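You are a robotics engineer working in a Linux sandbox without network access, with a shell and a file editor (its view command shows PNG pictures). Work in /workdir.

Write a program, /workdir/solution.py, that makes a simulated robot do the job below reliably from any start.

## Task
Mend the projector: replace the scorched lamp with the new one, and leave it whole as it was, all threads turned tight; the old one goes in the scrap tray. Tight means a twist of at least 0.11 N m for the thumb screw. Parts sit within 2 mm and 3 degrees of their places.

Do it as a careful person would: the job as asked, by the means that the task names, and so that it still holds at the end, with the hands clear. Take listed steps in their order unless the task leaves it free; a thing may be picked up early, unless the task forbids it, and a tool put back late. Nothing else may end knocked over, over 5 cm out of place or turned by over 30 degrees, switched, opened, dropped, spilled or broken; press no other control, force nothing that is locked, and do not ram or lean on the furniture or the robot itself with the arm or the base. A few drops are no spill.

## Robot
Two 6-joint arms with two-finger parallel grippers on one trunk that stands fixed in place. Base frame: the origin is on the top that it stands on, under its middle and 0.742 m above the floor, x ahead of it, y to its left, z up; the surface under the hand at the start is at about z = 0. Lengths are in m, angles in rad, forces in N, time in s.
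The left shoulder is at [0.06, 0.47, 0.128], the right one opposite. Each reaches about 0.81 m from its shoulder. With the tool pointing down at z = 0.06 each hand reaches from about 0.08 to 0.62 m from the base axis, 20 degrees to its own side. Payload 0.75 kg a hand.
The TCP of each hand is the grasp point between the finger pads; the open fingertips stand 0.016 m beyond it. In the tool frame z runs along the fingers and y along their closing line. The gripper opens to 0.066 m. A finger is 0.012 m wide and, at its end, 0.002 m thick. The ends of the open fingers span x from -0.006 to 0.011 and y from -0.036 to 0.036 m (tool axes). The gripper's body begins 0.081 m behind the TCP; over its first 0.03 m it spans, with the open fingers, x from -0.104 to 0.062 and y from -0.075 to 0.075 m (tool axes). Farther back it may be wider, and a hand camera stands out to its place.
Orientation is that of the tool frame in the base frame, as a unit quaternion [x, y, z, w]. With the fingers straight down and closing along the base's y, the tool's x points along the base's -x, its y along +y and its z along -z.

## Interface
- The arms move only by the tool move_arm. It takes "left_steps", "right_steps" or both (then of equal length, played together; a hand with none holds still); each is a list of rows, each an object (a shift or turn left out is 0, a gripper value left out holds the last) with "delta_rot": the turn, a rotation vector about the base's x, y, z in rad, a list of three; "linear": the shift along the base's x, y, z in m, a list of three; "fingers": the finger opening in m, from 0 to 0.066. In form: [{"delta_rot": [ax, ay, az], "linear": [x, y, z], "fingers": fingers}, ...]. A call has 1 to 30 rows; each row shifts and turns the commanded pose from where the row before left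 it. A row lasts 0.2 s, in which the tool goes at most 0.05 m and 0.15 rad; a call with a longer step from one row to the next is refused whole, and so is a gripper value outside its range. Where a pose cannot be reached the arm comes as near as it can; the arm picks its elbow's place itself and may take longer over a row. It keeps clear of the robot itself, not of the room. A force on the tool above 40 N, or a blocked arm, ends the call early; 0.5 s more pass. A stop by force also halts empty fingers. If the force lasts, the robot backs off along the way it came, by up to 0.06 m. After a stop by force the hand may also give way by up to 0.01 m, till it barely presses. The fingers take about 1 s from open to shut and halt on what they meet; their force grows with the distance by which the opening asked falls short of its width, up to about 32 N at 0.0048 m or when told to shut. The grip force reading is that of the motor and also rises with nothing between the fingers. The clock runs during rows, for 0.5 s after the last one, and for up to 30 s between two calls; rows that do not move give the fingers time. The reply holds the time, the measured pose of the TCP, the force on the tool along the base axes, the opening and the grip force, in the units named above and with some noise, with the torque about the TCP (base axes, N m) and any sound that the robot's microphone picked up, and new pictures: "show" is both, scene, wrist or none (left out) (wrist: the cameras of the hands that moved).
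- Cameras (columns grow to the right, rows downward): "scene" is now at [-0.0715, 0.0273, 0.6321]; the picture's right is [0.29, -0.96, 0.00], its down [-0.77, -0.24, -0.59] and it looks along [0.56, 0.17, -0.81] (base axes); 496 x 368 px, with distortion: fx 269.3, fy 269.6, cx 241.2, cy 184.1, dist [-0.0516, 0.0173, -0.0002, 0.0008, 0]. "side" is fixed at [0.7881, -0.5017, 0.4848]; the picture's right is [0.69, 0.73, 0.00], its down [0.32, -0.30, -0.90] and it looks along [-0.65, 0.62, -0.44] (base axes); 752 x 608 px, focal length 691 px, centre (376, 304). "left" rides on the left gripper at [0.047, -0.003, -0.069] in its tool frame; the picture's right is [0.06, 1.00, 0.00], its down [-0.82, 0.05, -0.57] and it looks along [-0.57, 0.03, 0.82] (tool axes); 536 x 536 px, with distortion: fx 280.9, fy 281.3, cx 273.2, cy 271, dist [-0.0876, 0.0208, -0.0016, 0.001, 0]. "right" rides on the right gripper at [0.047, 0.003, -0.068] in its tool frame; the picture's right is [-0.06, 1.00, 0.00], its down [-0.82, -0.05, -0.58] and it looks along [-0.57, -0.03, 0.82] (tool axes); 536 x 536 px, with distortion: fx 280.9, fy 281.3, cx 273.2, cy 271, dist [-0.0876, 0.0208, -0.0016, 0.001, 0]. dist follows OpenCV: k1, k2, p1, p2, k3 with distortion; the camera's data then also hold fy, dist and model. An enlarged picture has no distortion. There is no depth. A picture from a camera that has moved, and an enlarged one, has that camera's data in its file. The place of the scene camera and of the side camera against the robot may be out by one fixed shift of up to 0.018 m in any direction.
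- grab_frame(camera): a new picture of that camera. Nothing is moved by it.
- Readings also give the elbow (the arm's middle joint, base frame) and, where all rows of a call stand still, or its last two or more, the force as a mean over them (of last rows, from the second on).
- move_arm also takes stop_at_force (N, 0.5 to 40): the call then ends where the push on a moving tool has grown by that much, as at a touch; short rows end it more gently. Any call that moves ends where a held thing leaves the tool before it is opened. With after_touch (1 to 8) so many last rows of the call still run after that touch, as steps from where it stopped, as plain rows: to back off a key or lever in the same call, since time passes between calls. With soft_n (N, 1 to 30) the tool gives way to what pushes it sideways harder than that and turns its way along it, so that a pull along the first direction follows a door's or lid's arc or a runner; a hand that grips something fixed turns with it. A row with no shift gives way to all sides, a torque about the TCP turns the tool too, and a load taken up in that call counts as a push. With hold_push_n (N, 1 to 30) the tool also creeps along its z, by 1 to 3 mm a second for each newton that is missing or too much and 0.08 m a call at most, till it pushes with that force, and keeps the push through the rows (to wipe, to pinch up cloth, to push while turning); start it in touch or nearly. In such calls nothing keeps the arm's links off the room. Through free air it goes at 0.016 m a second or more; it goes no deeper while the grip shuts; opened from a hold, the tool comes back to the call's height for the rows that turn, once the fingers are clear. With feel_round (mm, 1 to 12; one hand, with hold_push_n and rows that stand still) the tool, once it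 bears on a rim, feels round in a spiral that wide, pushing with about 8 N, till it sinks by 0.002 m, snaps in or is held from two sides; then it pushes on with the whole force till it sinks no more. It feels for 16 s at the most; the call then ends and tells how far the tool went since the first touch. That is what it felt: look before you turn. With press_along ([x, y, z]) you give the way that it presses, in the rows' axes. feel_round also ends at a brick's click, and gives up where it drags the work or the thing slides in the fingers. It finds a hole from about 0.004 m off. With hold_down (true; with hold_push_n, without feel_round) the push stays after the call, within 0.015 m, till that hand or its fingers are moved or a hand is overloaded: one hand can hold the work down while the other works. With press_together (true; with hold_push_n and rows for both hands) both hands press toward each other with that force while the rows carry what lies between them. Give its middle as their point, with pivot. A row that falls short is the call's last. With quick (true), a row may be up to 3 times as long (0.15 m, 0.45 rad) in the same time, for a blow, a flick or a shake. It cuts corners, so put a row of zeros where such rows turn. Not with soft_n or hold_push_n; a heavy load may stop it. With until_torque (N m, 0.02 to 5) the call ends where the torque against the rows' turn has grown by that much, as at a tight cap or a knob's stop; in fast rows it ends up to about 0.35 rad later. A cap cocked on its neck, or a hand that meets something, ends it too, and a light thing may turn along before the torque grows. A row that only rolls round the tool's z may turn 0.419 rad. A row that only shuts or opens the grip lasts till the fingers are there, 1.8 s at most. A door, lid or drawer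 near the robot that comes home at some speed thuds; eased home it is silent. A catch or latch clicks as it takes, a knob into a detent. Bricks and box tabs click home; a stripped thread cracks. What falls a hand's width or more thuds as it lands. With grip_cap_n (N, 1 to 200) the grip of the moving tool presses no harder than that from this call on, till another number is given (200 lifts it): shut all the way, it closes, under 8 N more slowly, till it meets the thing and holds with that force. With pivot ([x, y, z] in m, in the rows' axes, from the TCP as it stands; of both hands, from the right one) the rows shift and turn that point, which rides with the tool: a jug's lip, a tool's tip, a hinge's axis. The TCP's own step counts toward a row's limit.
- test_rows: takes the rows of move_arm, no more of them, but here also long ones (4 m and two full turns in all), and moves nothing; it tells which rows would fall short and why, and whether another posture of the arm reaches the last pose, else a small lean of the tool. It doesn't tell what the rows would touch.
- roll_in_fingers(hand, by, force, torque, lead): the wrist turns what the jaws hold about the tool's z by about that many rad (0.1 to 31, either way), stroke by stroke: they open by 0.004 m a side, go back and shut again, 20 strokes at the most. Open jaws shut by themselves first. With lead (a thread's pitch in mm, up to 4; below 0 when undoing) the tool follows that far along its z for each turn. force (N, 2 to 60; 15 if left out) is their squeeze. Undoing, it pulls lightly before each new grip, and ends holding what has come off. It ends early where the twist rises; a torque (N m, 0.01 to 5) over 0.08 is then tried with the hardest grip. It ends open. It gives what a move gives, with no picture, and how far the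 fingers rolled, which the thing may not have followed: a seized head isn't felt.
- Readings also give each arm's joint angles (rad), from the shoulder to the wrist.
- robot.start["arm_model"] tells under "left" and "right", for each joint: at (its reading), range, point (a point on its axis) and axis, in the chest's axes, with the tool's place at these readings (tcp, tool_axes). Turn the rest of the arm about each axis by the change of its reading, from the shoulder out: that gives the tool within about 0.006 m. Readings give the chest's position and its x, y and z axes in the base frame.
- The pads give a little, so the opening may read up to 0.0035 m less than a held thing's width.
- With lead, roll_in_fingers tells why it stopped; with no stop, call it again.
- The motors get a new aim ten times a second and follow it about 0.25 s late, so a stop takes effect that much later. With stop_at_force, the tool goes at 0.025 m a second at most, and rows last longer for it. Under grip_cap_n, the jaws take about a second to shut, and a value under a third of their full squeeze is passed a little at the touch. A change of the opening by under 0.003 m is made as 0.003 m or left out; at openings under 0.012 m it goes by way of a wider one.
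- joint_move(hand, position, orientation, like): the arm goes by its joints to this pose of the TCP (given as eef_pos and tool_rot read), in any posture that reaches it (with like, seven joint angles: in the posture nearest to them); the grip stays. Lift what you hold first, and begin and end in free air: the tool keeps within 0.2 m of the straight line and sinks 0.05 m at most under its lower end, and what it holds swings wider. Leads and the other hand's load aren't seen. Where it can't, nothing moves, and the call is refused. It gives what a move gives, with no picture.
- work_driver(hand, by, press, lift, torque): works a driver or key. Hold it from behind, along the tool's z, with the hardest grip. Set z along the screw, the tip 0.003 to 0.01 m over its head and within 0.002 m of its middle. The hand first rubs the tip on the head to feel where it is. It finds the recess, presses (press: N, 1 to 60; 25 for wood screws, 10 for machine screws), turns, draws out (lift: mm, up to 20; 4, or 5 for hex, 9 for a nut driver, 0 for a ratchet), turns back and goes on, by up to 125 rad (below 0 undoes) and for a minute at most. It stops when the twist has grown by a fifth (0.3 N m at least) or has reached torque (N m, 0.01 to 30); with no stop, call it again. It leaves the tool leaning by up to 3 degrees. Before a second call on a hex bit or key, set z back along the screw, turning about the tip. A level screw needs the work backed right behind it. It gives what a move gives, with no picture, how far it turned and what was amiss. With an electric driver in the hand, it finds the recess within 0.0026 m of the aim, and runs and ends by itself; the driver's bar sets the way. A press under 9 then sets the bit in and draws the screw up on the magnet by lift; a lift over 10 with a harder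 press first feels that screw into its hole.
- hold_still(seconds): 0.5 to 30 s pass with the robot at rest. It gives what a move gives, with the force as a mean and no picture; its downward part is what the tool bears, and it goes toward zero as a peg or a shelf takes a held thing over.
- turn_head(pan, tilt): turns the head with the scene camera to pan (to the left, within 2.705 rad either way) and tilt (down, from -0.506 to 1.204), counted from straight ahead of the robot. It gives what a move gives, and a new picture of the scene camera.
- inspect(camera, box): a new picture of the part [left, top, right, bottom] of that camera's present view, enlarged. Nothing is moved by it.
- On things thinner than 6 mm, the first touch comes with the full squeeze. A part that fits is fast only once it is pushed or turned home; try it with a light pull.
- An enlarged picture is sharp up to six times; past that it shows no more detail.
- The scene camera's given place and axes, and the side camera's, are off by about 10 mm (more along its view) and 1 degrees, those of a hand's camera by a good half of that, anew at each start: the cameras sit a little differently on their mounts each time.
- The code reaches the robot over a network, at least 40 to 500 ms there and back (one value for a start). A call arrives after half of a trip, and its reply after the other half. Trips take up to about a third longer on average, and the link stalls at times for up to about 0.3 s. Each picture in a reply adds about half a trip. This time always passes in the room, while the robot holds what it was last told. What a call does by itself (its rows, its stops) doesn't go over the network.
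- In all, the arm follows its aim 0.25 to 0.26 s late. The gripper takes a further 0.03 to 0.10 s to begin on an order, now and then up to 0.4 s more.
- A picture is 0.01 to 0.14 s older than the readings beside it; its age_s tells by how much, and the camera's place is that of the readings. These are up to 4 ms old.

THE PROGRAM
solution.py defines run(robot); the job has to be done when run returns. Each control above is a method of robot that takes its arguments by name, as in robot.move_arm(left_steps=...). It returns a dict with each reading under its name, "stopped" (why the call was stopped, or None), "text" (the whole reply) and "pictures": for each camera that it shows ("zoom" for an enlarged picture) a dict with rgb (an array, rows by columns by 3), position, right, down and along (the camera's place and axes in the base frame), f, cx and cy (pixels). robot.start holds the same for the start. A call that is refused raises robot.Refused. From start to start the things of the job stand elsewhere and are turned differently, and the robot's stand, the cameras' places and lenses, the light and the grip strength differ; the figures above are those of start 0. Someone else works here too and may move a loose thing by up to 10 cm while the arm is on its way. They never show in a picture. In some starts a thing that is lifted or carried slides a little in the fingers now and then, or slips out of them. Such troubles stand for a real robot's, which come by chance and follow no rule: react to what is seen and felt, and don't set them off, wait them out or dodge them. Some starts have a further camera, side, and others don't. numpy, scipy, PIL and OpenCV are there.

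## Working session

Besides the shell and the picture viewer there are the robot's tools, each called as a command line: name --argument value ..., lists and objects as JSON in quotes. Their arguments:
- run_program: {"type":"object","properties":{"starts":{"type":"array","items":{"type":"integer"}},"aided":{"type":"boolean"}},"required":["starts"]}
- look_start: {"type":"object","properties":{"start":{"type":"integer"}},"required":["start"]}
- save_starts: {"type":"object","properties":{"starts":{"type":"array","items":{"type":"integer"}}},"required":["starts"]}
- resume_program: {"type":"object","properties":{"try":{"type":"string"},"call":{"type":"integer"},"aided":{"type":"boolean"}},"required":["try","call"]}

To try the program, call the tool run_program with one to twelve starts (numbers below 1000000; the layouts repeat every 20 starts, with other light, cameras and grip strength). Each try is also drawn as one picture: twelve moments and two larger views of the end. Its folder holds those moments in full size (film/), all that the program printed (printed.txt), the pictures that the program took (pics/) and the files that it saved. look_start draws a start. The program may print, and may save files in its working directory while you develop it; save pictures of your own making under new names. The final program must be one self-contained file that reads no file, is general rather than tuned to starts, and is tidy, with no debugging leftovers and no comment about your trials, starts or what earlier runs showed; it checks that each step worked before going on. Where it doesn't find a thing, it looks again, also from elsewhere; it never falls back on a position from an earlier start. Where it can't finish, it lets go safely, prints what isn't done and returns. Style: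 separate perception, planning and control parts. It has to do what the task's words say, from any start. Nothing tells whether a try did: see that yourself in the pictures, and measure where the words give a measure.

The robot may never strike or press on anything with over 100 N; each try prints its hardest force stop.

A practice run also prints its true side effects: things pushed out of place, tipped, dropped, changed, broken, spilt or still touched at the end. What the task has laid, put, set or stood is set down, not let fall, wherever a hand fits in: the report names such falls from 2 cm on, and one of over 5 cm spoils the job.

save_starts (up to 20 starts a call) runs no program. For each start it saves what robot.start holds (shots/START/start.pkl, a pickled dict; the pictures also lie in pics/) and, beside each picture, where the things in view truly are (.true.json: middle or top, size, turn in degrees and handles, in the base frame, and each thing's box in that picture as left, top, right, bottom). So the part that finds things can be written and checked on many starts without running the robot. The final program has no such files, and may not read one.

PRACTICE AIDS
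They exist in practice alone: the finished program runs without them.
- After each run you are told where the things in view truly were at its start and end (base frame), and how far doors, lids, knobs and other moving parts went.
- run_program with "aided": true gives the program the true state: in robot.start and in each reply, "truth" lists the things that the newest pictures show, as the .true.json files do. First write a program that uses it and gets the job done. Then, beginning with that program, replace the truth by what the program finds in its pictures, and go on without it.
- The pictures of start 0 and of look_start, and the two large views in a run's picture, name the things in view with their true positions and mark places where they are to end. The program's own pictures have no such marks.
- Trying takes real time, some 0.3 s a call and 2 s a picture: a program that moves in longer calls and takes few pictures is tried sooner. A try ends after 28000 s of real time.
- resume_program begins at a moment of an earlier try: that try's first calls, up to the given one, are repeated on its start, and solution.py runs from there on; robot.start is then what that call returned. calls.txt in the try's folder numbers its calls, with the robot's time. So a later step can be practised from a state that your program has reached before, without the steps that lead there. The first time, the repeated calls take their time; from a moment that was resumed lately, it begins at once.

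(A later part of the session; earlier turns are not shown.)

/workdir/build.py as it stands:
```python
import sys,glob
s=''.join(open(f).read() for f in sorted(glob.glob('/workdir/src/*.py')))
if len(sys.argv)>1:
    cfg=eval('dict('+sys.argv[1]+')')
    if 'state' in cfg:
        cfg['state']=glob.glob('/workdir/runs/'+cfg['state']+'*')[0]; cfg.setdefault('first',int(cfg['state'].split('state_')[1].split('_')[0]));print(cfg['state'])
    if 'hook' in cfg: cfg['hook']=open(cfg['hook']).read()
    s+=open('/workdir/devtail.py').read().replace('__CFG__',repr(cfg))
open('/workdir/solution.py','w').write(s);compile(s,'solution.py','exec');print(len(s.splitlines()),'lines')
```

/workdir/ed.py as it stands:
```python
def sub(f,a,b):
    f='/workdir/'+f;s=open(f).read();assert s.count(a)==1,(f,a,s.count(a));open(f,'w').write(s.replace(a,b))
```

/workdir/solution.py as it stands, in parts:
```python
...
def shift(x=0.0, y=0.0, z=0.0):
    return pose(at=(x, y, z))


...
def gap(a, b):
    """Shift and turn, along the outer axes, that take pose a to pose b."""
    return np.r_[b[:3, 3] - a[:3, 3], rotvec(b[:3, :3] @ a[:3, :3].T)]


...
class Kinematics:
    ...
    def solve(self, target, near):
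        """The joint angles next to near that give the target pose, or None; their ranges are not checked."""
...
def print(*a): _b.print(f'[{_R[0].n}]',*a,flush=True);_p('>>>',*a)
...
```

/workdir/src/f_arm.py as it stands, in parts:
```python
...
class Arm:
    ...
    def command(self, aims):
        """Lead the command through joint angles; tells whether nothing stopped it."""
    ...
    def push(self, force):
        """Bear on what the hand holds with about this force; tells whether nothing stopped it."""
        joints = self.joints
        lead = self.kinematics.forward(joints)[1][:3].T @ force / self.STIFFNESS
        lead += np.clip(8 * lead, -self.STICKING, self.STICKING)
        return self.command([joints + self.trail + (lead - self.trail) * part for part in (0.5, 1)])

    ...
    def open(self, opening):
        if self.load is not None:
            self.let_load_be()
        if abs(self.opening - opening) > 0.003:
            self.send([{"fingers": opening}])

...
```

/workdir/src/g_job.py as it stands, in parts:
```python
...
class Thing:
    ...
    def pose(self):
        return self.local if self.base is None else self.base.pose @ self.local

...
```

```bash
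cd /workdir && cat src/f_arm.py
```

```text
# ----------------------------------------------------------------------------------------------
# Control: the arms and the head
# ----------------------------------------------------------------------------------------------

class Trouble(Exception):
    """A step did not work."""


class Arm:
    """One soft arm with its hand and camera. Poses given and returned are true ones, as far as known."""

    STICKING = np.array([2.5, 11, 7, 3, 4, 4]) * 1e-3         # how far each joint trails its command
    STIFFNESS = np.array([150, 345, 365, 60, 120, 10.0])      # N m per rad
    CONTACT = 12.0                                            # N; more than friction makes the force read
    ROUGH, FINE = (2 * MM, 3 * MM, 0.03), (1 * MM, 1.6 * MM, 0.016)     # misses sideways, in height, in turn

    def __init__(self, robot, name):
        self.robot, self.name = robot, name
        self.kinematics = Kinematics(robot.start["arm_model"][name], np.array(robot.start["chest position"]))
        self.planner = Planner(self.kinematics)
        self.side = np.sign(self.kinematics.shoulder[1])
        self.load = None
        self.heard = ""
        self.take(robot.start)
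        self.aimed = levelled(self.read, self.read[2, 3])     # the commanded pose; the hands start pointing down
        self.sag = self.lead                                  # the part of the lead that only bears the arm's weight
        reach = self.kinematics.forward(self.joints)[1][:3]
        self.doubt = np.linalg.inv(np.eye(6) / 0.05 ** 2 + reach.T @ reach / 0.007 ** 2)     # covariance of the offsets
        self.learnt_at = np.full(6, np.inf)
        picture = Picture(robot.start["pictures"][name])
        self.mount = self.nominal_mount = inv(self.read) @ picture.reported
        self.mount_share = 0.0
        self.calibrate(picture)

    def take(self, reply):
        """Keep the readings of a reply."""
        name = self.name
        self.read = pose(Rotation.from_quat(reply[name + "_tool_rot"]).as_matrix(), reply[name + "_eef_pos"])
        rounded = np.array(reply[name + "_joint angles"])[self.kinematics.used]
        exact = self.kinematics.solve(self.read, rounded)
        self.read_joints = rounded if exact is None else exact
        self.opening = reply[name + "_grip_width"]
        self.bearing = reply[name + "_wrist_force"][2]        # how hard the hand presses down, give or take friction
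        self.twist = -np.array(reply[name + "_torque"]) @ self.read[:3, 2]
        self.heard += reply["text"]

    @property
    def joints(self):
        return self.read_joints + self.kinematics.offsets

    @property
    def pose(self):
        return self.kinematics.chain(self.joints)[0]

    @property
    def lead(self):
        """The commanded joint angles less the read ones."""
        commanded = self.kinematics.solve(self.aimed, self.read_joints)
        return np.zeros(6) if commanded is None else commanded - self.read_joints

    @property
    def trail(self):
        """The part of the lead that works against friction or presses on something."""
        return self.lead - self.sag

    @trail.setter
    def trail(self, trail):
        self.sag = self.lead - trail

    def links(self):
        """Blocks round the upper arm, the forearm and the hand."""
        points = self.kinematics.chain(self.joints)[2]
        palm = Shape(box(-104, 62, -45, 45, -150, -81), box(-45, 45, -75, 75, -120, -81), box(-15, 15, -45, 45, -81, 16))
        return Shape(post(points[1], points[2], 0.04), post(points[2], points[4], 0.035),
                     post(points[4], points[5], 0.04), palm.placed(self.pose))

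    def picture(self):
        return Picture(self.robot.grab_frame(camera=self.name)["pictures"][self.name])

    def view(self, picture, obstacles):
        return View(picture, self.pose @ self.mount, Shape(obstacles, gripper_blocks(self.opening).placed(self.pose)))

    def calibrate(self, picture):
        """Measure how the camera sits on the empty hand, if the fingers show better than before."""
        mount, fit = hand_camera_mount(picture, self.nominal_mount, self.opening)
        if fit.share > self.mount_share:
            self.mount, self.mount_share = mount, fit.share

    def learn(self, fit, rest, noise):
        """Refine the joints' offsets by a thing that is fitted at one pose and must be at another.

        noise tells how well its height and its turns about x, y and z are known. Gives its pose as seen after that.
        """
        ahead, miss = inv(self.pose) @ fit.pose, gap(fit.pose, rest)[2:]
        _, axes, points = self.kinematics.chain(self.joints)
        slopes = np.c_[np.cross(axes, fit.pose[:3, 3] - points), axes].T[2:]
        weight = np.linalg.inv(slopes @ self.doubt @ slopes.T + np.diag(np.square(noise)))
        if fit.count > 100 and np.abs(self.read_joints - self.learnt_at)[:5].max() > 0.1 and miss @ weight @ miss < 36:
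            gain = self.doubt @ slopes.T @ weight
            self.kinematics.offsets = self.kinematics.offsets + gain @ miss
            self.doubt = self.doubt - gain @ slopes @ self.doubt + np.eye(6) * 0.002 ** 2
            self.learnt_at = self.read_joints
        return self.pose @ ahead

    def send(self, rows, **options):
        """Play rows; tells whether they all ran."""
        for k in range(0, len(rows), 30):
            reply = self.robot.move_arm(**{self.name + "_steps": rows[k:k + 30]}, **options)
            self.take(reply)
            ran = not reply["stopped"] and "out of reach" not in reply["text"]
            for row in rows[k:k + 30]:
                self.aimed = moved(self.aimed, np.r_[row.get("linear", [0, 0, 0]), row.get("delta_rot", [0, 0, 0])])
            if not ran:
                self.aimed = self.read
            if self.load is not None and ("left the tool" in reply["text"] or self.opening < 0.004):
                lost = self.let_load_be()
                raise Trouble(f"the {lost.name} slipped from the fingers")
            if not ran:
                return False
        return True

    def let_load_be(self):
        thing, self.load = self.load, None
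        thing.put(thing.pose)
        return thing

    def command(self, aims):
        """Lead the command through joint angles; tells whether nothing stopped it."""
        tools = [self.aimed] + [self.kinematics.chain(joints - self.kinematics.offsets + self.sag)[0] for joints in aims]
        rows = []
        for before, after in zip(tools, tools[1:]):
            way = gap(before, after)
            count = int(max(np.linalg.norm(way[:3]) / 0.045, np.linalg.norm(way[3:]) / 0.14)) + 1
            rows += [{"linear": (way[:3] / count).tolist(), "delta_rot": (way[3:] / count).tolist()}] * count
        return self.send(rows + [{}])

    def slack(self):
        """The part of the trail that the joints' friction explains."""
        return np.clip(self.trail, -self.STICKING, self.STICKING)

    def follow(self, path, touching=False):
        """Go along a path of poses, with each joint's command ahead of it by its sticking.

        When touching, a shortfall is kept in mind as pressure; else it is taken for friction.
        """
        track = self.planner.follows(self.joints, path)
        if track is None:
            raise Trouble(f"the {self.name} arm cannot reach {np.round(path[-1][:3, 3], 2)}")
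        rest, trail, aims = track[0], self.slack(), []
        for joints in track[1:]:
            going = np.abs(joints - rest) > 0.0012
            trail = np.where(going, np.sign(joints - rest) * self.STICKING, trail)
            rest = np.where(going, joints, rest)
            aims.append(joints + trail)
        if not self.command(aims):
            raise Trouble(f"the {self.name} arm was stopped on its way")
        if not touching:
            if self.bearing > self.CONTACT:
                self.ease()
                raise Trouble(f"the {self.name} hand meets something")
            self.trail = np.where((self.joints - track[0]) * np.sign(trail) > 0.0015, trail, self.slack())

    def move(self, target, step=0.012, touching=False):
        self.follow(straight(self.pose, target, step, 0.1), touching)

    def travel(self, goal, obstacles):
        """Go to a pose round the obstacles."""
        load = None if self.load is None else apply(self.load.local, self.load.points)
        path = self.planner.route(self.joints, self.pose, goal, self.opening, obstacles, load)
        if path is None:
            raise Trouble(f"the {self.name} arm has no free way to {np.round(goal[:3, 3], 2)}")
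        self.follow(path)

    def miss(self, target):
        """How far the tool is from a pose sideways, in height and in turn."""
        miss = gap(self.pose, target)
        return np.array([np.hypot(*miss[:2]), abs(miss[2]), np.linalg.norm(miss[3:])])

    def settle(self, target, within):
        """Go to a pose in free air. The joints stick and slip, so the move is repeated, with ever wider bounds."""
        for attempt in range(12):
            if np.all(self.miss(target) < np.array(within) * max(1.0, 0.7 + 0.15 * attempt)):
                return
            self.move(target)
        raise Trouble(f"the {self.name} hand does not get to its place")

    def push(self, force):
        """Bear on what the hand holds with about this force; tells whether nothing stopped it."""
        joints = self.joints
        lead = self.kinematics.forward(joints)[1][:3].T @ force / self.STIFFNESS
        lead += np.clip(8 * lead, -self.STICKING, self.STICKING)
        return self.command([joints + self.trail + (lead - self.trail) * part for part in (0.5, 1)])

    def ease(self):
        """Take the pressure off."""
        if np.abs(self.trail - self.slack()).max() > 0.002:
            self.command([self.joints + self.slack()])

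    def centre(self):
        """Bring the command to where the arm is, so that it has no reason to creep."""
        self.command([self.joints])

    def lower(self, goal):
        """Lower the load to a pose, wiggling it under a few newtons where it catches; tells whether it gets there."""
        for wiggle in MM * np.array([(0, 0, 0), (0, 1, 0), (-1, 0, -1), (0, -1, -2), (1, 0, -4), (0, 1, -7)]):
            self.move(shift(*wiggle) @ goal, 0.004, touching=True)
            if self.pose[2, 3] < goal[2, 3] + 0.004:
                return True
        self.ease()
        return self.pose[2, 3] < goal[2, 3] + 0.004

    def draw_back(self, distance):
        """Draw the hand back along its fingers, as much of the distance as the arm can follow."""
        path = straight(self.pose, self.pose @ shift(z=-distance), 0.008, 0.1)
        while path and self.planner.follows(self.joints, path) is None:
            path.pop()
        if path:
            self.follow(path)

    def touch_down(self, expected, beyond=0.016):
        """Lower the load to about a pose and on till it rests; tells whether it does."""
        for depth in np.arange(0.002, beyond, 0.003):
            target = shift(z=-depth) @ expected
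            self.move(target, 0.005, touching=True)
            if self.pose[2, 3] - target[2, 3] > 0.003:
                self.ease()
                return True
        self.ease()
        return False

    def roll(self, angle, step=0.41, **options):
        """Turn the wrist's last joint alone; tells whether nothing stopped it."""
        count = int(abs(angle) / step) + 1
        return self.send([{"delta_rot": (self.aimed[:3, 2] * angle / count).tolist()}] * count, **options)

    def room_to_roll(self, sense):
        """How far the wrist can still turn about the tool's z in that sense."""
        return 2.85 - sense * self.kinematics.roll_sense * self.read_joints[5]

    def open(self, opening):
        if self.load is not None:
            self.let_load_be()
        if abs(self.opening - opening) > 0.003:
            self.send([{"fingers": opening}])

    def close(self, width, squeeze=200):
        """Shut the fingers on something of that width."""
        self.send([{"fingers": 0.0}], grip_cap_n=squeeze)
        if not -0.0045 < self.opening - width < 0.003:
            raise Trouble(f"the {self.name} hand holds {self.opening / MM:.0f} mm instead of {width / MM:.0f} mm")


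class Head:
    """The head with the scene camera."""

    GLANCES = [(0.15, 1.1), (0.8, 1.15), (-0.6, 1.15), (0.3, 0.8)]

    def __init__(self, robot):
        self.robot = robot
        self.error = np.eye(4)        # takes the camera's reported pose to its true one

    def views(self, obstacles):
        for pan, tilt in self.GLANCES:
            picture = Picture(self.robot.turn_head(pan=pan, tilt=tilt)["pictures"]["scene"])
            yield View(picture, self.error @ picture.reported, obstacles)

    def zoom(self, view, point, radius):
        """An enlarged view round a point of the present one."""
        size = np.array([view.picture.width, view.picture.height])
        half = radius * view.scale(point) * size / size[1]
        middle = np.clip(view.pixels(point), half, size - half)
        reply = self.robot.inspect(camera="scene", box=np.r_[middle - half, middle + half].astype(int).tolist())
        picture = Picture(reply["pictures"]["zoom"])
        return View(picture, self.error @ picture.reported, view.obstacles)
```

```bash
cd /workdir && sed -n 1,345p src/g_job.py
```

```text
# ----------------------------------------------------------------------------------------------
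# The workplace: where things are, kept up to date by looking
# ----------------------------------------------------------------------------------------------

class Thing:
    """A rigid thing. Its pose is kept against its base: an arm, another thing, or None for the table."""

    def __init__(self, name, shape, points=None, blocks=None):
        self.name, self.shape, self.points = name, shape, points
        self.blocks = (blocks or shape).bare()
        self.base = self.local = None
        self.set_down = False                     # whether a hand has laid it where it is
        self.barred = []                          # grasps that the hand did not get to where it lies now
        self.seen_by = self.seen_from = None      # the arm whose camera saw it last, and that arm's joints then

    @property
    def known(self):
        return self.local is not None and (not isinstance(self.base, Thing) or self.base.known)

    @property
    def pose(self):
        return self.local if self.base is None else self.base.pose @ self.local

    def put(self, where, base=None):
        self.base, self.local = base, where if base is None else inv(base.pose) @ where
        self.seen_by = None

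    def slack(self, arm):
        """How far it may seem to have shifted and turned since it was last seen, if nothing has moved it."""
        if self.base is arm:
            return np.repeat([0.002, 0.02], 3)
        if self.seen_by is not arm:
            return FLAT
        swing = min(np.linalg.norm(arm.joints - self.seen_from), 2.0)
        return np.repeat([0.001 + 0.012 * swing, 0.005 + 0.02 * swing], 3)


class Workplace:
    """The robot's parts and the job's things."""

    def __init__(self, robot):
        self.left, self.right = self.arms = Arm(robot, "left"), Arm(robot, "right")
        self.head = Head(robot)
        self.stand = stand([arm.kinematics.shoulder for arm in self.arms])
        self.leeway = 0.0         # how far a hand may enter the leaflet's room, to fetch a lamp that lies in it
        self.projector = Thing("projector", PROJECTOR_CLOSE_UP, blocks=CASE_BLOCKS)
        self.tray = Thing("tray", TRAY, blocks=TRAY_WALLS)
        self.cover = Thing("cover", COVER, COVER_POINTS)
        self.new_lamp = Thing("new lamp", NEW_LAMP, LAMP_POINTS)
        self.old_lamp = Thing("old lamp", OLD_LAMP, LAMP_POINTS)
        self.screws = {side: Thing(f"{name} screw", SCREW) for side, name in ((1, "left"), (-1, "right"))}
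        for side, screw in self.screws.items():
            screw.base, screw.local = self.cover, hanging(side)
        self.cover.base, self.cover.local = self.projector, np.eye(4)
        self.old_lamp.base, self.old_lamp.local = self.projector, shift(z=LAMP_HOME)
        self.things = [self.projector, self.tray, self.cover, self.new_lamp, self.old_lamp, *self.screws.values()]

    def blocks(self, *left_out):
        """What may hide a thing from a camera."""
        return Shape(*[thing.blocks.placed(thing.pose) for thing in self.things if thing.known and thing not in left_out])

    def view_of(self, arm, picture, thing):
        """A hand's view of a thing. Masked too are its load's rim, and a lamp's dark foot over the dark bay."""
        lies_on = [self.projector] if thing is self.cover and thing.pose[2, 3] > TOP / 2 else []
        hiding = self.blocks(thing, *lies_on)
        if arm.load not in (None, thing, thing.base):
            hiding = Shape(hiding, arm.load.blocks.bare(0.002).placed(arm.load.pose))
        if thing is arm.load and thing.points is LAMP_POINTS and over_case(self.projector.pose, thing.pose[:3, 3]):
            hiding = Shape(hiding, LAMP_FOOT.placed(thing.pose))
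        return arm.view(picture, hiding)

    def obstacles(self, arm, *left_out, room=0.0):
        """What an arm has to keep clear of, with that much more room round the robot's stand."""
        carried = [thing for thing in self.things if arm.load is not None and arm.load in (thing, thing.base)]
        fixed = surroundings(self.projector.pose, self.leeway) if self.projector.known else Shape()
        others = [other.links() for other in self.arms if other is not arm]
        return Shape(TABLE, self.stand.bare(room), fixed, self.blocks(self.projector, *carried, *left_out), *others)

    def on_projector(self, thing):
        """A thing's pose in the projector's frame."""
        return inv(self.projector.pose) @ thing.pose

    def lies_at(self, thing, place, distance, angle):
        """Whether a thing is about at a pose in the projector's frame."""
        miss = gap(place, self.on_projector(thing))
        return np.linalg.norm(miss[:3]) < distance and np.linalg.norm(miss[3:]) < angle

    def rest(self, arm):
        """Take an empty hand out of the way."""
        goal = shift(0.33, arm.kinematics.shoulder[1], 0.25) @ turn(Y * np.pi)
        if arm.load is None and np.any(arm.miss(goal) > 0.1):
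            arm.travel(goal, self.obstacles(arm))

    def detect(self, thing, view, closer):
        """Search a whole view for a thing; tells whether it is there. The lamps look alike, so the other is masked widely."""
        if thing is self.projector:
            where = find_projector(view)
        elif thing is self.tray:
            where = find_tray(view)
        elif thing is self.cover:
            where = find_cover(view, closer, self.projector.pose, thing.pose)
        else:
            twin = self.old_lamp if thing is self.new_lamp else self.new_lamp
            view = View(view.picture, view.camera, Shape(view.obstacles, twin.blocks.bare(0.02).placed(twin.pose)))
            where = find_lamp_in_bay(view, closer, self.projector.pose, thing.shape)
            if where is None:
                where = find_lamp(view, closer, self.projector.pose, thing.shape)
        if where is not None:
            self.lay(thing, where)
            thing.barred.clear()
        return where is not None

    def lay(self, thing, where):
        """Note that a loose thing lies at a pose."""
        on_top = thing is not self.projector and over_case(self.projector.pose, where[:3, 3]) and where[2, 3] > TOP / 2
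        thing.put(where, self.projector if on_top else None)

    def survey(self, thing):
        """Find a thing with the head's camera."""
        for arm in self.arms:
            self.rest(arm)
        masked = [thing] + [other for other in self.things if thing in (other.base, getattr(other.base, "base", None))]
        robot = Shape(self.stand, *[arm.links() for arm in self.arms])
        if not any(self.detect(thing, view, self.head.zoom) for view in self.head.views(Shape(robot, self.blocks(*masked)))):
            raise Trouble(f"the {thing.name} is nowhere to be seen")

    def spot(self, arm, picture, thing, reach=0.015):
        """Fit a thing in a hand's picture near its known place; tells whether it is there."""
        view = self.view_of(arm, picture, thing)
        fit = track(view, thing.shape, thing.pose, reach, thing.slack(arm))
        if thing.points is LAMP_POINTS and thing.base is None:
            fit = right_way_round(view, thing.shape, fit, 1.15)
        if not fit.good(0.45):
            return False
        if thing is self.projector:
            if fit.count < 140 and fit.firmness < 0.5 and np.linalg.norm(gap(thing.pose, fit.pose)[3:]) > 0.035:
                return False      # a glimpse is too little to believe that it has turned
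            thing.put(arm.learn(fit, levelled(thing.pose, TOP), (0.0015, 0.008, 0.008, 0.02)))
        elif thing is self.tray:
            thing.put(grounded(view, fit.pose, 0.0))
        elif thing.base is None:
            height = lamp_height(upward_axis(fit.pose)) if thing.points is LAMP_POINTS else 0.0
            thing.put(arm.learn(fit, levelled(fit.pose, height), (0.003, 0.015, 0.015, 1.0)))
        else:
            thing.put(fit.pose, thing.base)
        thing.seen_by, thing.seen_from = arm, arm.joints
        return True

    def glance(self, arm, *things, reach=0.015):
        """Look at things with a hand's camera, and at the projector if one of them is on it.

        Gives the picture and the things that were not made out.
        """
        picture = arm.picture()
        if self.projector not in things and any(thing.base is self.projector for thing in things):
            self.spot(arm, picture, self.projector, reach)
        return picture, [thing for thing in things if not self.spot(arm, picture, thing, reach)]

    def sight(self, arm, *things, reach=0.015):
        """Look at things that have to be near their known places."""
        picture, missing = self.glance(arm, *things, reach=reach)
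        if missing:
            raise Trouble(f"the {missing[0].name} is not where it should be")
        return picture

    def visit(self, arm, thing, point=(0, 0, 0)):
        """Bring an empty hand over a point of a thing and look; search for the thing if it is not at its last place.

        Gives the picture.
        """
        for attempt in range(4):
            if not thing.known or attempt == 2:
                self.survey(thing)
            if thing.base is None:
                self.lay(thing, thing.pose)
            top = apply(thing.pose, point)
            top[2] = max(top[2] + 0.02, 0.07 if thing.base is None else 0.12)
            lookout = arm.planner.lookout(top, arm.opening, self.obstacles(arm))
            if lookout is None:
                continue
            arm.travel(lookout, self.obstacles(arm))
            picture = arm.picture()
            arm.calibrate(picture)
            if thing.base is self.projector and not self.spot(arm, picture, self.projector, 0.04):
                self.survey(self.projector)
            elif self.spot(arm, picture, thing, 0.04):
                return picture
            elif not self.detect(thing, arm.view(picture, self.blocks(thing, *self.screws.values())), lambda view, *_: view):
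                self.survey(thing)
        raise Trouble(f"the {arm.name} hand gets no good look at the {thing.name}")

    def spot_screw(self, arm, picture, side):
        """Fit a screw in its hole of the cover, however it rests there."""
        screw = self.screws[side]
        fit = search([self.view_of(arm, picture, screw)], SCREW, screw_rests(self.cover.pose, side),
                     [0.0015, 0.0015, 0.003, 0.05, 0.05, 0.001], 0, keep=5)
        if not fit.good(0.4, 8):
            raise Trouble(f"the {screw.name} is not in the cover")
        seen = inv(self.cover.pose) @ fit.pose
        screw.local = pose(upended(seen[:3, 2])[:3, :3].T, seen[:3, 3])
        return screw

    def screw_height(self, arm, side):
        """Look at a screw that stands in its insert; gives the height of its top over the projector's."""
        screw, picture = self.screws[side], self.sight(arm, self.projector)
        insert = self.projector.pose @ shift(0, side * SCREW_Y)
        fit = search([self.view_of(arm, picture, screw)], SCREW, [insert @ shift(z=z) for z in (-0.002, 0.0005, 0.003)],
                     [0.0003, 0.0003, 0.004, 0.01, 0.01, 0.001], 0)
        if not fit.good(0.5, 12):
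            raise Trouble(f"the {screw.name} does not stand in its insert")
        screw.put(fit.pose, self.cover)
        return (inv(insert) @ fit.pose)[2, 3] + SCREW_NECK


# ----------------------------------------------------------------------------------------------
# Control: picking things up and setting them down
# ----------------------------------------------------------------------------------------------

class Handling(Workplace):
    """The moves that all steps share."""

    def choose(self, arm):
        """Make room for an arm to work."""
        self.rest(self.right if arm is self.left else self.left)
        return arm

    def nearer_arm(self, thing):
        return self.choose(min(self.arms, key=lambda arm: np.linalg.norm(arm.kinematics.shoulder - thing.pose[:3, 3])))

    def come_to(self, arm, thing, grasp, look):
        """Bring the open fingers round a thing step by step, with a look before each step."""
        planned = thing.pose
        arm.open(grasp.opening)
        arm.travel(planned @ grasp.pose @ shift(z=-0.045), self.obstacles(arm))
        for back, within in ((0.035, arm.ROUGH), (0.02, arm.ROUGH), (0.0, arm.FINE)):
            look()
            if np.linalg.norm(gap(planned, thing.pose) * [1, 1, 1, 0.07, 0.07, 0.07]) > 0.022:
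                raise Trouble(f"the {thing.name} has been moved")
            arm.settle(thing.pose @ grasp.pose @ shift(z=-back), within)

    def pick(self, arm, thing, grasp):
        thing.barred.append(grasp)
        self.come_to(arm, thing, grasp, lambda: self.sight(arm, thing, reach=0.02))
        thing.barred.clear()
        arm.close(grasp.width)
        thing.put(thing.pose, arm)
        arm.load, thing.set_down = thing, False

    def release(self, arm):
        """Let the load go where it rests, and draw the hand back."""
        thing = arm.load
        arm.ease()
        arm.open(min(0.066, arm.opening + 0.017))
        self.lay(thing, thing.pose)
        thing.set_down = True
        arm.draw_back(0.04)

    def carry(self, arm, place):
        """Bring the load to a pose."""
        arm.travel(place @ inv(arm.load.local), self.obstacles(arm))

    def set_down(self, arm, place):
        """Lower the load from just over a place till it rests there, and let go."""
        arm.settle(shift(z=0.012) @ place @ inv(arm.load.local), arm.ROUGH)
        if not arm.touch_down(place @ inv(arm.load.local)):
            raise Trouble(f"the {arm.load.name} finds nothing to rest on")
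        self.release(arm)

    def off_target(self, arm, place, points):
        """Look how far some points of the load are from a place on the projector, sideways and in height."""
        self.sight(arm, arm.load, self.projector)
        off = apply(self.on_projector(arm.load), points) - apply(place, points)
        return np.hypot(off[:, 0], off[:, 1]).max(), np.abs(off[:, 2]).max()

    def aim(self, arm, place, points, within, tries=6):
        """Steer the load by eye till some of its points are sideways as near to a place on the projector as asked.

        Gives the miss that is left.
        """
        for attempt in range(tries + 1):
            sideways, height = self.off_target(arm, place, points)
            if attempt == tries or (sideways < within * (1 + 0.1 * attempt) and height < 0.003):
                return sideways
            goal = self.projector.pose @ place @ inv(arm.load.local)
            if attempt % 2:
                arm.move(shift(z=0.005) @ goal)
            arm.move(goal, 0.004)

    def tab_grasp(self, arm):
        grasp = bay_grasp(arm.planner, self.projector.pose, (0, 0, 0.013), 0.075, arm.side, 16)
        if grasp is None:
            raise Trouble(f"the {arm.name} hand does not reach the bay")
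        return grasp

    def lamp_planner(self, arm, lamp, room=0.0):
        obstacles = self.obstacles(arm, lamp, room=room)
        spots = free_spots(arm.kinematics.shoulder, Shape(obstacles, surroundings(self.projector.pose)))
        return LampPlanner(arm.planner, obstacles, spots, self.tab_grasp(arm), lamp.barred)


# ----------------------------------------------------------------------------------------------
# The job
# ----------------------------------------------------------------------------------------------

class Job(Handling):
    """The steps of the repair. Each one looks first, so that it can be begun again after a mishap."""

    PARKING = shift(CASE[0] * MM, CASE[3] * MM, LIP) @ turn(-Z * np.pi / 4) @ shift(0.037)
    # Room round the robot's stand and leeway toward the leaflet with which a lamp is fetched, the safest first.
    MARGINS = [(0.028, 0.0), (0.014, 0.0), (0.0, 0.0), (0.014, 0.025), (0.014, 0.05), (0.014, 0.1), (-0.012, 0.0)]
    TIGHT = (0.21, 0.19, 0.17)     # twists to reach, grip by grip: well over 0.11 N m, since their reading is rough

    def steps(self):
        return [("find the projector", self.find_projector),
                ("stand the new lamp up", self.stand_new_lamp),
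                ("undo the left screw", lambda: self.undo_screw(1)),
                ("undo the right screw", lambda: self.undo_screw(-1)),
                ("take the cover off", self.open_bay),
                ("put the old lamp in the tray", self.scrap_old_lamp),
                ("put the new lamp in", self.fit_new_lamp),
                ("put the cover back", self.close_bay),
                ("tighten the left screw", lambda: self.tighten_screw(1)),
                ("tighten the right screw", lambda: self.tighten_screw(-1)),
                ("take the hands clear", self.clear_hands)]

    def find_projector(self):
        self.survey(self.projector)
        from_afar = self.projector.pose
        self.visit(self.left, self.projector)
        error = gap(from_afar, self.projector.pose)[:3]
        if np.linalg.norm(error) < 0.045:
            self.head.error = pose(at=error)

    def clear_hands(self):
        for arm in self.arms:
            self.rest(arm)

    # The screws

    def screw_arm(self, side):
        """The arm nearer to a screw, with its hand open over it."""
        arm = self.nearer_arm(self.screws[side])
        arm.open(0.036)
```

```bash
cd /workdir && sed -n 345,690p src/g_job.py
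```

```text
        arm.open(0.036)
        self.straighten_screw(arm, side)
        arm.travel(self.over_screw(arm, side, 0.05), self.obstacles(arm))
        return arm

    def over_screw(self, arm, side, height):
        """The hand's pose upright over a screw's insert, turned as it is now."""
        return self.projector.pose @ shift(0, side * SCREW_Y, height) @ pose(levelled(self.on_projector(arm), 0)[:3, :3])

    def wind_back(self, arm, side, sense):
        """Turn the open hand back for a stroke in that sense; gives the screw's height."""
        if not arm.roll(-sense * arm.room_to_roll(-sense), until_torque=0.15):
            raise Trouble("a finger catches beside the screw")
        return self.screw_height(arm, side)

    def grip_screw(self, arm, side, height, squeeze):
        if self.on_projector(arm)[2, 3] > height + 0.015:
            arm.settle(self.over_screw(arm, side, height + 0.022), arm.ROUGH)
            self.sight(arm, self.projector)
        arm.settle(self.over_screw(arm, side, height + 0.005), arm.FINE)
        arm.centre()
        arm.close(SCREW_HEAD, squeeze)

    def leave_screw(self, arm):
        arm.ease()
        arm.open(0.036)
        arm.draw_back(0.03)

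    def undo_screw(self, side):
        """Turn a screw out till it rises no more; it stays in the cover."""
        arm = self.screw_arm(side)
        heights, squeeze = [], 20
        for _ in range(16):
            heights.append(self.wind_back(arm, side, -1))
            stalled = len(heights) > 2 and heights[-1] - heights[-3] < 0.6 * MM
            if stalled and heights[-1] > 0.024:
                return self.leave_screw(arm)
            squeeze = 200 if stalled else squeeze
            self.grip_screw(arm, side, heights[-1], squeeze)
            if heights[-1] > 0.0238:
                arm.push(-2 * Z)      # keeps the screw on its thread as it comes free
            arm.roll(-arm.room_to_roll(-1))
            arm.ease()
            arm.open(0.036)
        raise Trouble("the screw does not come loose")

    def pull_tight(self, arm, twist):
        """Turn a gripped screw on in small steps till it resists with a twist; tells whether it does."""
        readings = []
        while len(readings) < 14 and sum(readings[-3:]) / 3 < twist:
            arm.roll(0.05)
            readings.append(arm.twist)
        arm.roll(-0.03)
        return sum(readings[-3:]) / 3 >= twist

    def tighten_screw(self, side):
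        """Run a screw in till its head bears, then pull it tight; slipping fingers take a new grip."""
        arm = self.screw_arm(side)
        bears, twists = False, chain(self.TIGHT, repeat(self.TIGHT[-1]))
        for _ in range(20):
            height = self.wind_back(arm, side, 1)
            low = height < SCREW_HOME + 0.0015
            self.grip_screw(arm, side, height, 200 if low else 15)
            if bears and low:
                if self.pull_tight(arm, next(twists)):
                    return self.leave_screw(arm)
                bears = False
            else:
                if not low:
                    arm.push(-2 * Z)
                bears = not arm.roll(arm.room_to_roll(1), 0.15 if low else 0.41, until_torque=0.1)
            arm.centre()
            arm.open(0.036)
        raise Trouble("the screw does not get tight")

    def straighten_screw(self, arm, side):
        """Look at a screw and, if it has tipped in its hole, grip it and swing it upright."""
        cover, upright = self.cover, shift(z=0.004) @ hanging(side)
        for _ in range(4):
            screw = self.spot_screw(arm, self.visit(arm, cover, side * 0.6 * SCREW_Y * Y), side)
            if angle_between(screw.local[:3, 2], Z) < 0.25:
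                return
            grasp = arm.planner.easiest(screw_grasps(screw.local), [screw.pose, cover.pose @ upright],
                                        self.obstacles(arm, screw))
            if grasp is None:
                break
            self.come_to(arm, screw, grasp, lambda: self.sight(arm, cover))
            arm.close(SCREW_HEAD, 15)
            arm.move(cover.pose @ upright @ inv(screw.pose) @ arm.pose, 0.003)
            if self.cover_seated():
                arm.push(-3 * Z)
            self.leave_screw(arm)
        raise Trouble(f"the {self.screws[side].name} does not get upright")

    # The cover

    def cover_seated(self):
        return self.lies_at(self.cover, np.eye(4), 0.003, 0.04)

    def cover_parked(self):
        """Whether the cover lies safely across the projector's corner with both screws hanging free."""
        case, cover = self.projector.pose, self.cover.pose
        return (self.lies_at(self.cover, self.PARKING, 0.02, 0.2) and over_case(case, cover[:3, 3], -0.014)
                and not any(over_case(case, tip, 0.005) for tip in apply(cover, SCREW_TIPS)))

    def pick_cover(self, arm):
        grasp = bay_grasp(arm.planner, self.projector.pose, (0, 0.011, 0.014), 0.03, arm.side, 8)
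        if grasp is None:
            raise Trouble(f"the {arm.name} hand does not reach the cover")
        self.pick(arm, self.cover, grasp)

    def lift_cover(self, arm):
        """Lift the held cover till its screws hang clear of the projector; one that still holds is undone again."""
        start, lay_at = arm.pose, self.cover.pose
        arm.move(shift(z=max(0.0, 0.022 - self.on_projector(self.cover)[2, 3])) @ start, 0.005, touching=True)
        self.glance(arm, self.cover, self.projector)
        for side, screw in self.screws.items():
            screw.local = hanging(side)
            drawn = gap(hanging(side), self.on_projector(screw))
            if drawn[2] < 0.007 and np.hypot(*drawn[:2]) < 0.015:
                arm.move(shift(z=0.006) @ start, 0.005, touching=True)
                self.release(arm)
                self.lay(self.cover, lay_at)
                self.undo_screw(side)
                raise Trouble(f"the {screw.name} still held the cover")

    def park_cover(self, arm):
        """Lay the held cover across the projector's corner, where its screws hang free and so stay upright."""
        self.lift_cover(arm)
        self.carry(arm, shift(z=0.02) @ self.projector.pose @ self.PARKING)
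        self.glance(arm, self.cover, self.projector)
        self.set_down(arm, self.projector.pose @ self.PARKING)

    def open_bay(self):
        """See to it that the cover is parked."""
        arm = self.choose(self.left)
        for _ in range(3):
            self.visit(arm, self.cover)
            if self.cover_parked():
                return
            self.pick_cover(arm)
            self.park_cover(arm)
        raise Trouble("the cover does not stay where it is put")

    def meet_inserts(self, arm):
        """Bring the tips of the held cover's screws to the mouths of their inserts, short of the threads."""
        mouths = shift(z=SCREW_HANG + 0.001)
        for attempt in range(8):
            if self.aim(arm, shift(z=0.003) @ mouths, SCREW_TIPS, 0.001) < 0.002:
                for lead in (-0.001, 0.0, 0.001, 0.002):
                    if self.on_projector(self.cover)[2, 3] > mouths[2, 3] + 0.0015:
                        arm.move(self.projector.pose @ shift(z=-lead) @ mouths @ inv(self.cover.local), 0.002, True)
                sideways, height = self.off_target(arm, mouths, SCREW_TIPS)
                if sideways < (1.3 + 0.1 * attempt) * MM and height < 0.002:
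                    return
            arm.move(shift(z=0.008) @ arm.pose, 0.003)
        raise Trouble("the screws do not find their inserts")

    def close_bay(self):
        """Set the cover's screws into their inserts and let it settle down along them.

        The hand cannot yield as the free cover does, so pushed all the way they would jam and spring out.
        """
        arm, cover = self.choose(self.left), self.cover
        self.visit(arm, cover)
        if self.cover_seated():
            return
        if not self.cover_parked():
            self.open_bay()
        for side in self.screws:
            self.straighten_screw(arm, side)
        self.pick_cover(arm)
        self.lift_cover(arm)
        self.carry(arm, shift(z=0.022) @ self.projector.pose)
        self.meet_inserts(arm)
        self.release(arm)
        self.lay(cover, self.projector.pose)
        self.visit(arm, cover)
        if not self.cover_seated():
            raise Trouble("the cover does not sit in its place")

    # The lamps

    def in_bay(self, lamp):
        return self.lies_at(lamp, shift(z=LAMP_HOME + 0.025), 0.035, 0.1) and np.hypot(*self.on_projector(lamp)[:2, 3]) < 0.006

    def scrap_old_lamp(self):
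        arm, lamp = self.choose(self.right), self.old_lamp
        self.visit(arm, self.tray)
        self.visit(arm, lamp)
        if self.in_bay(lamp):
            self.pick(arm, lamp, self.tab_grasp(arm))
            seated = arm.pose
            for force in range(4, 40, 4):
                arm.push(force * Z)
                if arm.pose[2, 3] > seated[2, 3] + 0.003:
                    break
            arm.move(shift(z=0.067 - self.on_projector(lamp)[2, 3]) @ arm.pose, 0.005)
        else:
            grasps = self.lamp_planner(arm, lamp).picks(lamp.pose)
            if self.in_tray(lamp) and (lamp.set_down or not grasps):
                return
            if not grasps:
                raise Trouble("the old lamp cannot be gripped where it lies")
            self.pick(arm, lamp, grasps[0])
        self.lay_in_tray(arm)
        self.sight(arm, lamp)
        if not self.in_tray(lamp):
            raise Trouble("the old lamp is not in the tray")

    def in_tray(self, lamp):
        return np.all(np.abs(apply(inv(self.tray.pose) @ lamp.pose, LAMP_BOX.mean(0))) < [0.05, 0.065, 0.06])

    def lay_in_tray(self, arm):
        lamp = self.old_lamp
        for _ in range(3):
            spot = self.tray.pose[:3, 3] + TRAY_FLOOR * Z
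            place = self.lamp_planner(arm, lamp).put_away(lamp.pose, lamp.local, arm.opening + 0.017, [spot])
            if place is None:
                raise Trouble("the hand has no room in the tray")
            self.carry(arm, shift(z=0.045) @ place)
            _, missing = self.glance(arm, lamp, self.tray, reach=0.03)
            if self.tray in missing:
                self.survey(self.tray)
            offset = self.tray.pose[:3, 3] + TRAY_FLOOR * Z - spot
            if np.linalg.norm(offset) < 0.03:
                return self.set_down(arm, pose(at=offset) @ place)
        raise Trouble("the tray does not stay in its place")

    def lay_on_table(self, arm):
        lamp = arm.load
        planner = self.lamp_planner(arm, lamp)
        place = planner.put_away(lamp.pose, lamp.local, arm.opening + 0.017, planner.spots)
        if place is None:
            raise Trouble(f"there is no room for the {lamp.name}")
        self.carry(arm, shift(z=0.02) @ place)
        self.glance(arm, lamp)
        self.set_down(arm, place)

    def stand_new_lamp(self):
        """Get the new lamp upright, turned so that its tab can be taken for the bay."""
        arm, lamp = self.choose(self.left), self.new_lamp
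        for _ in range(5):
            self.visit(arm, lamp)
            for room, leeway in self.MARGINS:
                self.leeway = leeway
                planner = self.lamp_planner(arm, lamp, room)
                if self.in_bay(lamp) or planner.ready(lamp.pose):
                    return
                move = planner.next_move(lamp.pose)
                if move is not None:
                    break
            else:
                raise Trouble("the new lamp cannot be gripped where it lies")
            grasp, place = move
            self.pick(arm, lamp, grasp)
            self.carry(arm, shift(z=0.02) @ place)
            self.glance(arm, lamp)
            self.set_down(arm, place)
        raise Trouble("the new lamp does not stand")

    def enter_bay(self, arm):
        """Lower the held lamp's foot into the bay."""
        lamp, height = arm.load, lamp_height(Z)
        mouth = shift(0, arm.side * 0.001, height)     # a leaning hand swings the foot away as it goes down
        self.carry(arm, self.projector.pose @ shift(z=0.016) @ mouth)
        for _ in range(4):
            self.aim(arm, shift(z=0.005) @ mouth, LAMP_POINTS[LAMP_POINTS[:, 2] == -height], 0.001)
            if arm.lower(self.projector.pose @ shift(z=-0.011) @ mouth @ inv(lamp.local)):
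                return
            arm.move(shift(z=0.012) @ arm.pose)
        raise Trouble("the new lamp catches at the bay's rim")

    def fit_new_lamp(self):
        arm, lamp = self.choose(self.left), self.new_lamp
        self.stand_new_lamp()
        self.pick(arm, lamp, self.tab_grasp(arm))
        if not self.in_bay(lamp):
            self.enter_bay(arm)
        for height in (0.015, LAMP_HOME + 0.005):
            if self.on_projector(lamp)[2, 3] > height:
                self.glance(arm, lamp, self.projector)
                if not arm.lower(self.projector.pose @ shift(z=height) @ inv(lamp.local)):
                    raise Trouble("the new lamp catches in the bay")
        arm.heard = ""
        for force in range(4, 40, 4):
            if not arm.push(-force * Z) or "snap" in arm.heard:
                break
        snapped = "snap" in arm.heard
        self.release(arm)
        self.sight(arm, lamp)
        if not self.lies_at(lamp, shift(z=LAMP_HOME), 0.004 if snapped else 0.0015, 0.06):
            raise Trouble("the new lamp has not gone home")

    # Mishaps

    def recover(self):
        """Put down what the hands hold, open them and lift them."""
        for arm in self.arms:
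            arm.ease()
            if arm.load is self.cover:
                self.park_cover(arm)
            elif arm.load is self.old_lamp:
                self.lay_in_tray(arm)
            elif arm.load is self.new_lamp:
                self.lay_on_table(arm)
            elif arm.pose[2, 3] < 0.2:
                arm.open(min(0.066, max(arm.opening + 0.008, 0.028)))
                arm.draw_back(0.035)

    def let_go(self):
        """Lower any load till it rests, and take the hands clear."""
        for arm in self.arms:
            if arm.load is not None:
                if not arm.touch_down(arm.pose, arm.pose[2, 3]):
                    raise Trouble(f"the {arm.load.name} finds nothing to rest on")
                self.release(arm)
        self.clear_hands()


def attempt(job, refused, name, step, tries=5):
    """Do a step, recovering and beginning it again after mishaps; tells whether it got done."""
    for k in range(tries):
        try:
            if k:
                job.recover()
            step()
            return True
        except (Trouble, refused) as trouble:
            print(f"{name}: {trouble}")
    return False


def run(robot):
    job = Job(robot)
    steps = job.steps()
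    for k, (name, step) in enumerate(steps):
        if not attempt(job, robot.Refused, name, step):
            attempt(job, robot.Refused, "put things down", job.recover, 1)
            attempt(job, robot.Refused, "let go", job.let_go, 1)
            print("Not done:", "; ".join(name for name, _ in steps[k:]))
            return
    print("The projector is mended.")
```

```bash
cd /workdir && ls runs | tail -30 && for d in runs/072_* runs/071_*; do echo == $d; tail -12 $d/printed.txt | cut -c1-170; done 2>/dev/null | head -120
```

```text
069_start143
069_start144
069_start145
069_start147
070_start153
070_start154
070_start155
070_start156
070_start157
070_start158
070_start159
070_start160
070_start161
070_start162
070_start163
070_start164
071_start158
072_start158
072_start37
072_start39
072_start42
072_start56
072_start64
072_start84
073_start158
073_start37
073_start39
073_start42
073_start56
073_start64
== runs/072_start158
[207] 4 [-0. -0.1 -0. ][ 0. -0. -0.] [1.5, 7.6, -0.4] None
[208] 8 [0. 0. 0.][0. 0. 0.] [1.3, 4.2, 0.1] None
[209] 12 [-0. -0.1 -0. ][ 0. -0. -0.] [1.6, 6.4, -8.6] None
[210] 16 [-0.5 -1.8 0.3][-0.6 0.3 0. ] [0.1, 4.4, -12.5] None
[211] 20 [-0.1 -2.5 8.7][-0.9 0.3 -0.3] [1.1, 0.2, -5.9] pop
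[211] END t 342 cpu 12
== runs/072_start37
[212] 4 [0. 0. 0.][0. 0. 0.] [0.5, 2.8, -0.7] None
[213] 8 [ 0. 0. -0.][-0.1 0.1 0.2] [0.0, 1.8, -14.4] None
[214] 12 [-0.1 -2.2 0.1][-0.8 -0.  0.2] [0.8, 1.9, -14.2] None
[215] 16 [-0.7 -3.8 0.1][-1.3 0.1 0.3] [0.5, 1.1, -18.3] None
[216] 20 [-1.1 -6.1 0.1][-2.  0.3 0.5] [-1.1, -2.2, -20.7] None
[217] 24 [-1. -7.  1.7][-2.5 0.3 0.7] [-0.9, -2.9, -22.7] None
[218] 28 [-0.3 -6.8 9.5][-2.5 0.3 0.6] [0.6, -2.6, -9.4] pop
[218] END t 390 cpu 13
== runs/072_start39
[219] 4 [-0. 0. -0.][-0.1 -0.1 -0. ] [0.0, 0.2, -11.3] None
[220] 8 [-0.  0.  0.1][-0.4 -0.1 -0. ] [-1.5, -0.8, -16.4] None
[221] 12 [-0.5 -0.6 3.1][-1.  0.3 0.1] [-1.0, 0.6, -6.6] pop
[221] END t 354 cpu 11
== runs/072_start42
[213] 4 [-0.1 0. -0. ][-0. 0. -0.] [-2.0, -4.2, -6.9] None
[214] 8 [-0.2 -1.  0.1][-0.2 0.  0.3] [-2.0, -2.1, -15.3] None
[215] 12 [-0.8 -2.3 0.1][-0.8 0.2 0.6] [-2.3, -5.8, -16.7] None
[216] 16 [-1.2 -4.4 0.3][-1.5 0.3 0.8] [-3.0, -8.1, -18.7] None
[217] 20 [-0.5 -3.8 5.8][-1.7 0.5 0.6] [0.4, -4.6, -6.9] pop
[217] END t 357 cpu 13
== runs/072_start56
[205] 4 [-0.2 0.3 0. ][-0.4 0.1 0.1] [-0.5, 0.3, -10.4] None
[206] 8 [-0.3 -0.7 -0.1][-0.7 0.2 0.1] [-0.7, -1.1, -16.3] None
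[207] 12 [-0.1 -1.7 3.3][-1.4 0.4 -0.2] [0.2, -3.8, -6.1] pop
[207] END t 358 cpu 12
== runs/072_start64
[205] 4 [ 0. -0.1 0.1][-0.1 -0.1 -0. ] [0.7, 2.6, -4.0] None
[206] 8 [ 0. -0.1 0.1][-0.1 -0.1 -0. ] [-0.9, 2.0, -12.3] None
[207] 12 [-0.8 -2.5 0.1][-0.7 0.2 0.1] [0.1, 1.0, -17.6] None
[208] 16 [-2. -5.  0.1][-1.5 0.6 0.4] [-2.4, -2.6, -20.9] None
[209] 20 [-1. -5.4 4.9][-1.9 0.8 0.4] [-1.9, -3.9, -7.0] pop
[209] END t 351 cpu 12
== runs/072_start84
[207] 4 [ 0. -0.1 0. ][-0. 0. 0.] [0.4, 1.6, -3.5] None
[208] 8 [ 0. -1.  2.9][-0.3 0.1 0.1] [0.1, 1.2, -5.8] pop
[208] END t 380 cpu 12
== runs/071_start158
[261] 4 [-0.1 0. -0. ][-0.2 -0.1 -0. ] [0.9, 3.2, -9.7] None
[262] 8 [-0.1 0. -0. ][-0.2 -0.1 0.2] [-0.9, 0.6, -13.6] None
[263] 12 [-0.6 -0.9 3.6][-0.8 0.1 0.2] [0.1, 0.5, -6.1] pop
[263] END t 461 cpu 3
```

```bash
cd /workdir && cp -r src old/src_070 && python3 - <<'E'
from ed import sub
sub('src/f_arm.py','''    def ease(self):
        """Take the pressure off."""''','''    def tug(self):
        """Draw the command straight up, step by step, till the load comes out of its seat."""
        seated, self.heard = self.pose, ""
        for height in np.arange(0.004, 0.046, 0.004):
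            joints = self.kinematics.solve(shift(z=height) @ seated, self.joints)
            if joints is None or not self.command([joints]) or "pop" in self.heard or gap(seated, self.pose)[2] > 0.006:
                return

    def ease(self):
        """Take the pressure off."""''')
sub('src/g_job.py','''            seated = arm.pose
            for force in range(4, 40, 4):
                arm.push(force * Z)
                if arm.pose[2, 3] > seated[2, 3] + 0.003:
                    break
''','''            arm.tug()
''')
E
python3 build.py && python3 -c "
import ast;s=open('solution.py').read();ast.parse(s);L=s.split('\n');print(len(L),max(map(len,L)))" && grep -n -i "dev\b\|debug\|hook\|trial\|open(\"\|pickle" solution.py | head; tail -30 solution.py; grep -h -i "pop" runs/072_start84/calls.txt | head -3
```

```text
2026 lines
2027 127
            if arm.load is not None:
                if not arm.touch_down(arm.pose, arm.pose[2, 3]):
                    raise Trouble(f"the {arm.load.name} finds nothing to rest on")
                self.release(arm)
        self.clear_hands()


def attempt(job, refused, name, step, tries=5):
    """Do a step, recovering and beginning it again after mishaps; tells whether it got done."""
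    for k in range(tries):
        try:
            if k:
                job.recover()
            step()
            return True
        except (Trouble, refused) as trouble:
            print(f"{name}: {trouble}")
    return False


def run(robot):
    job = Job(robot)
    steps = job.steps()
    for k, (name, step) in enumerate(steps):
        if not attempt(job, robot.Refused, name, step):
            attempt(job, robot.Refused, "put things down", job.recover, 1)
            attempt(job, robot.Refused, "let go", job.let_go, 1)
            print("Not done:", "; ".join(name for name, _ in steps[k:]))
            return
    print("The projector is mended.")
```

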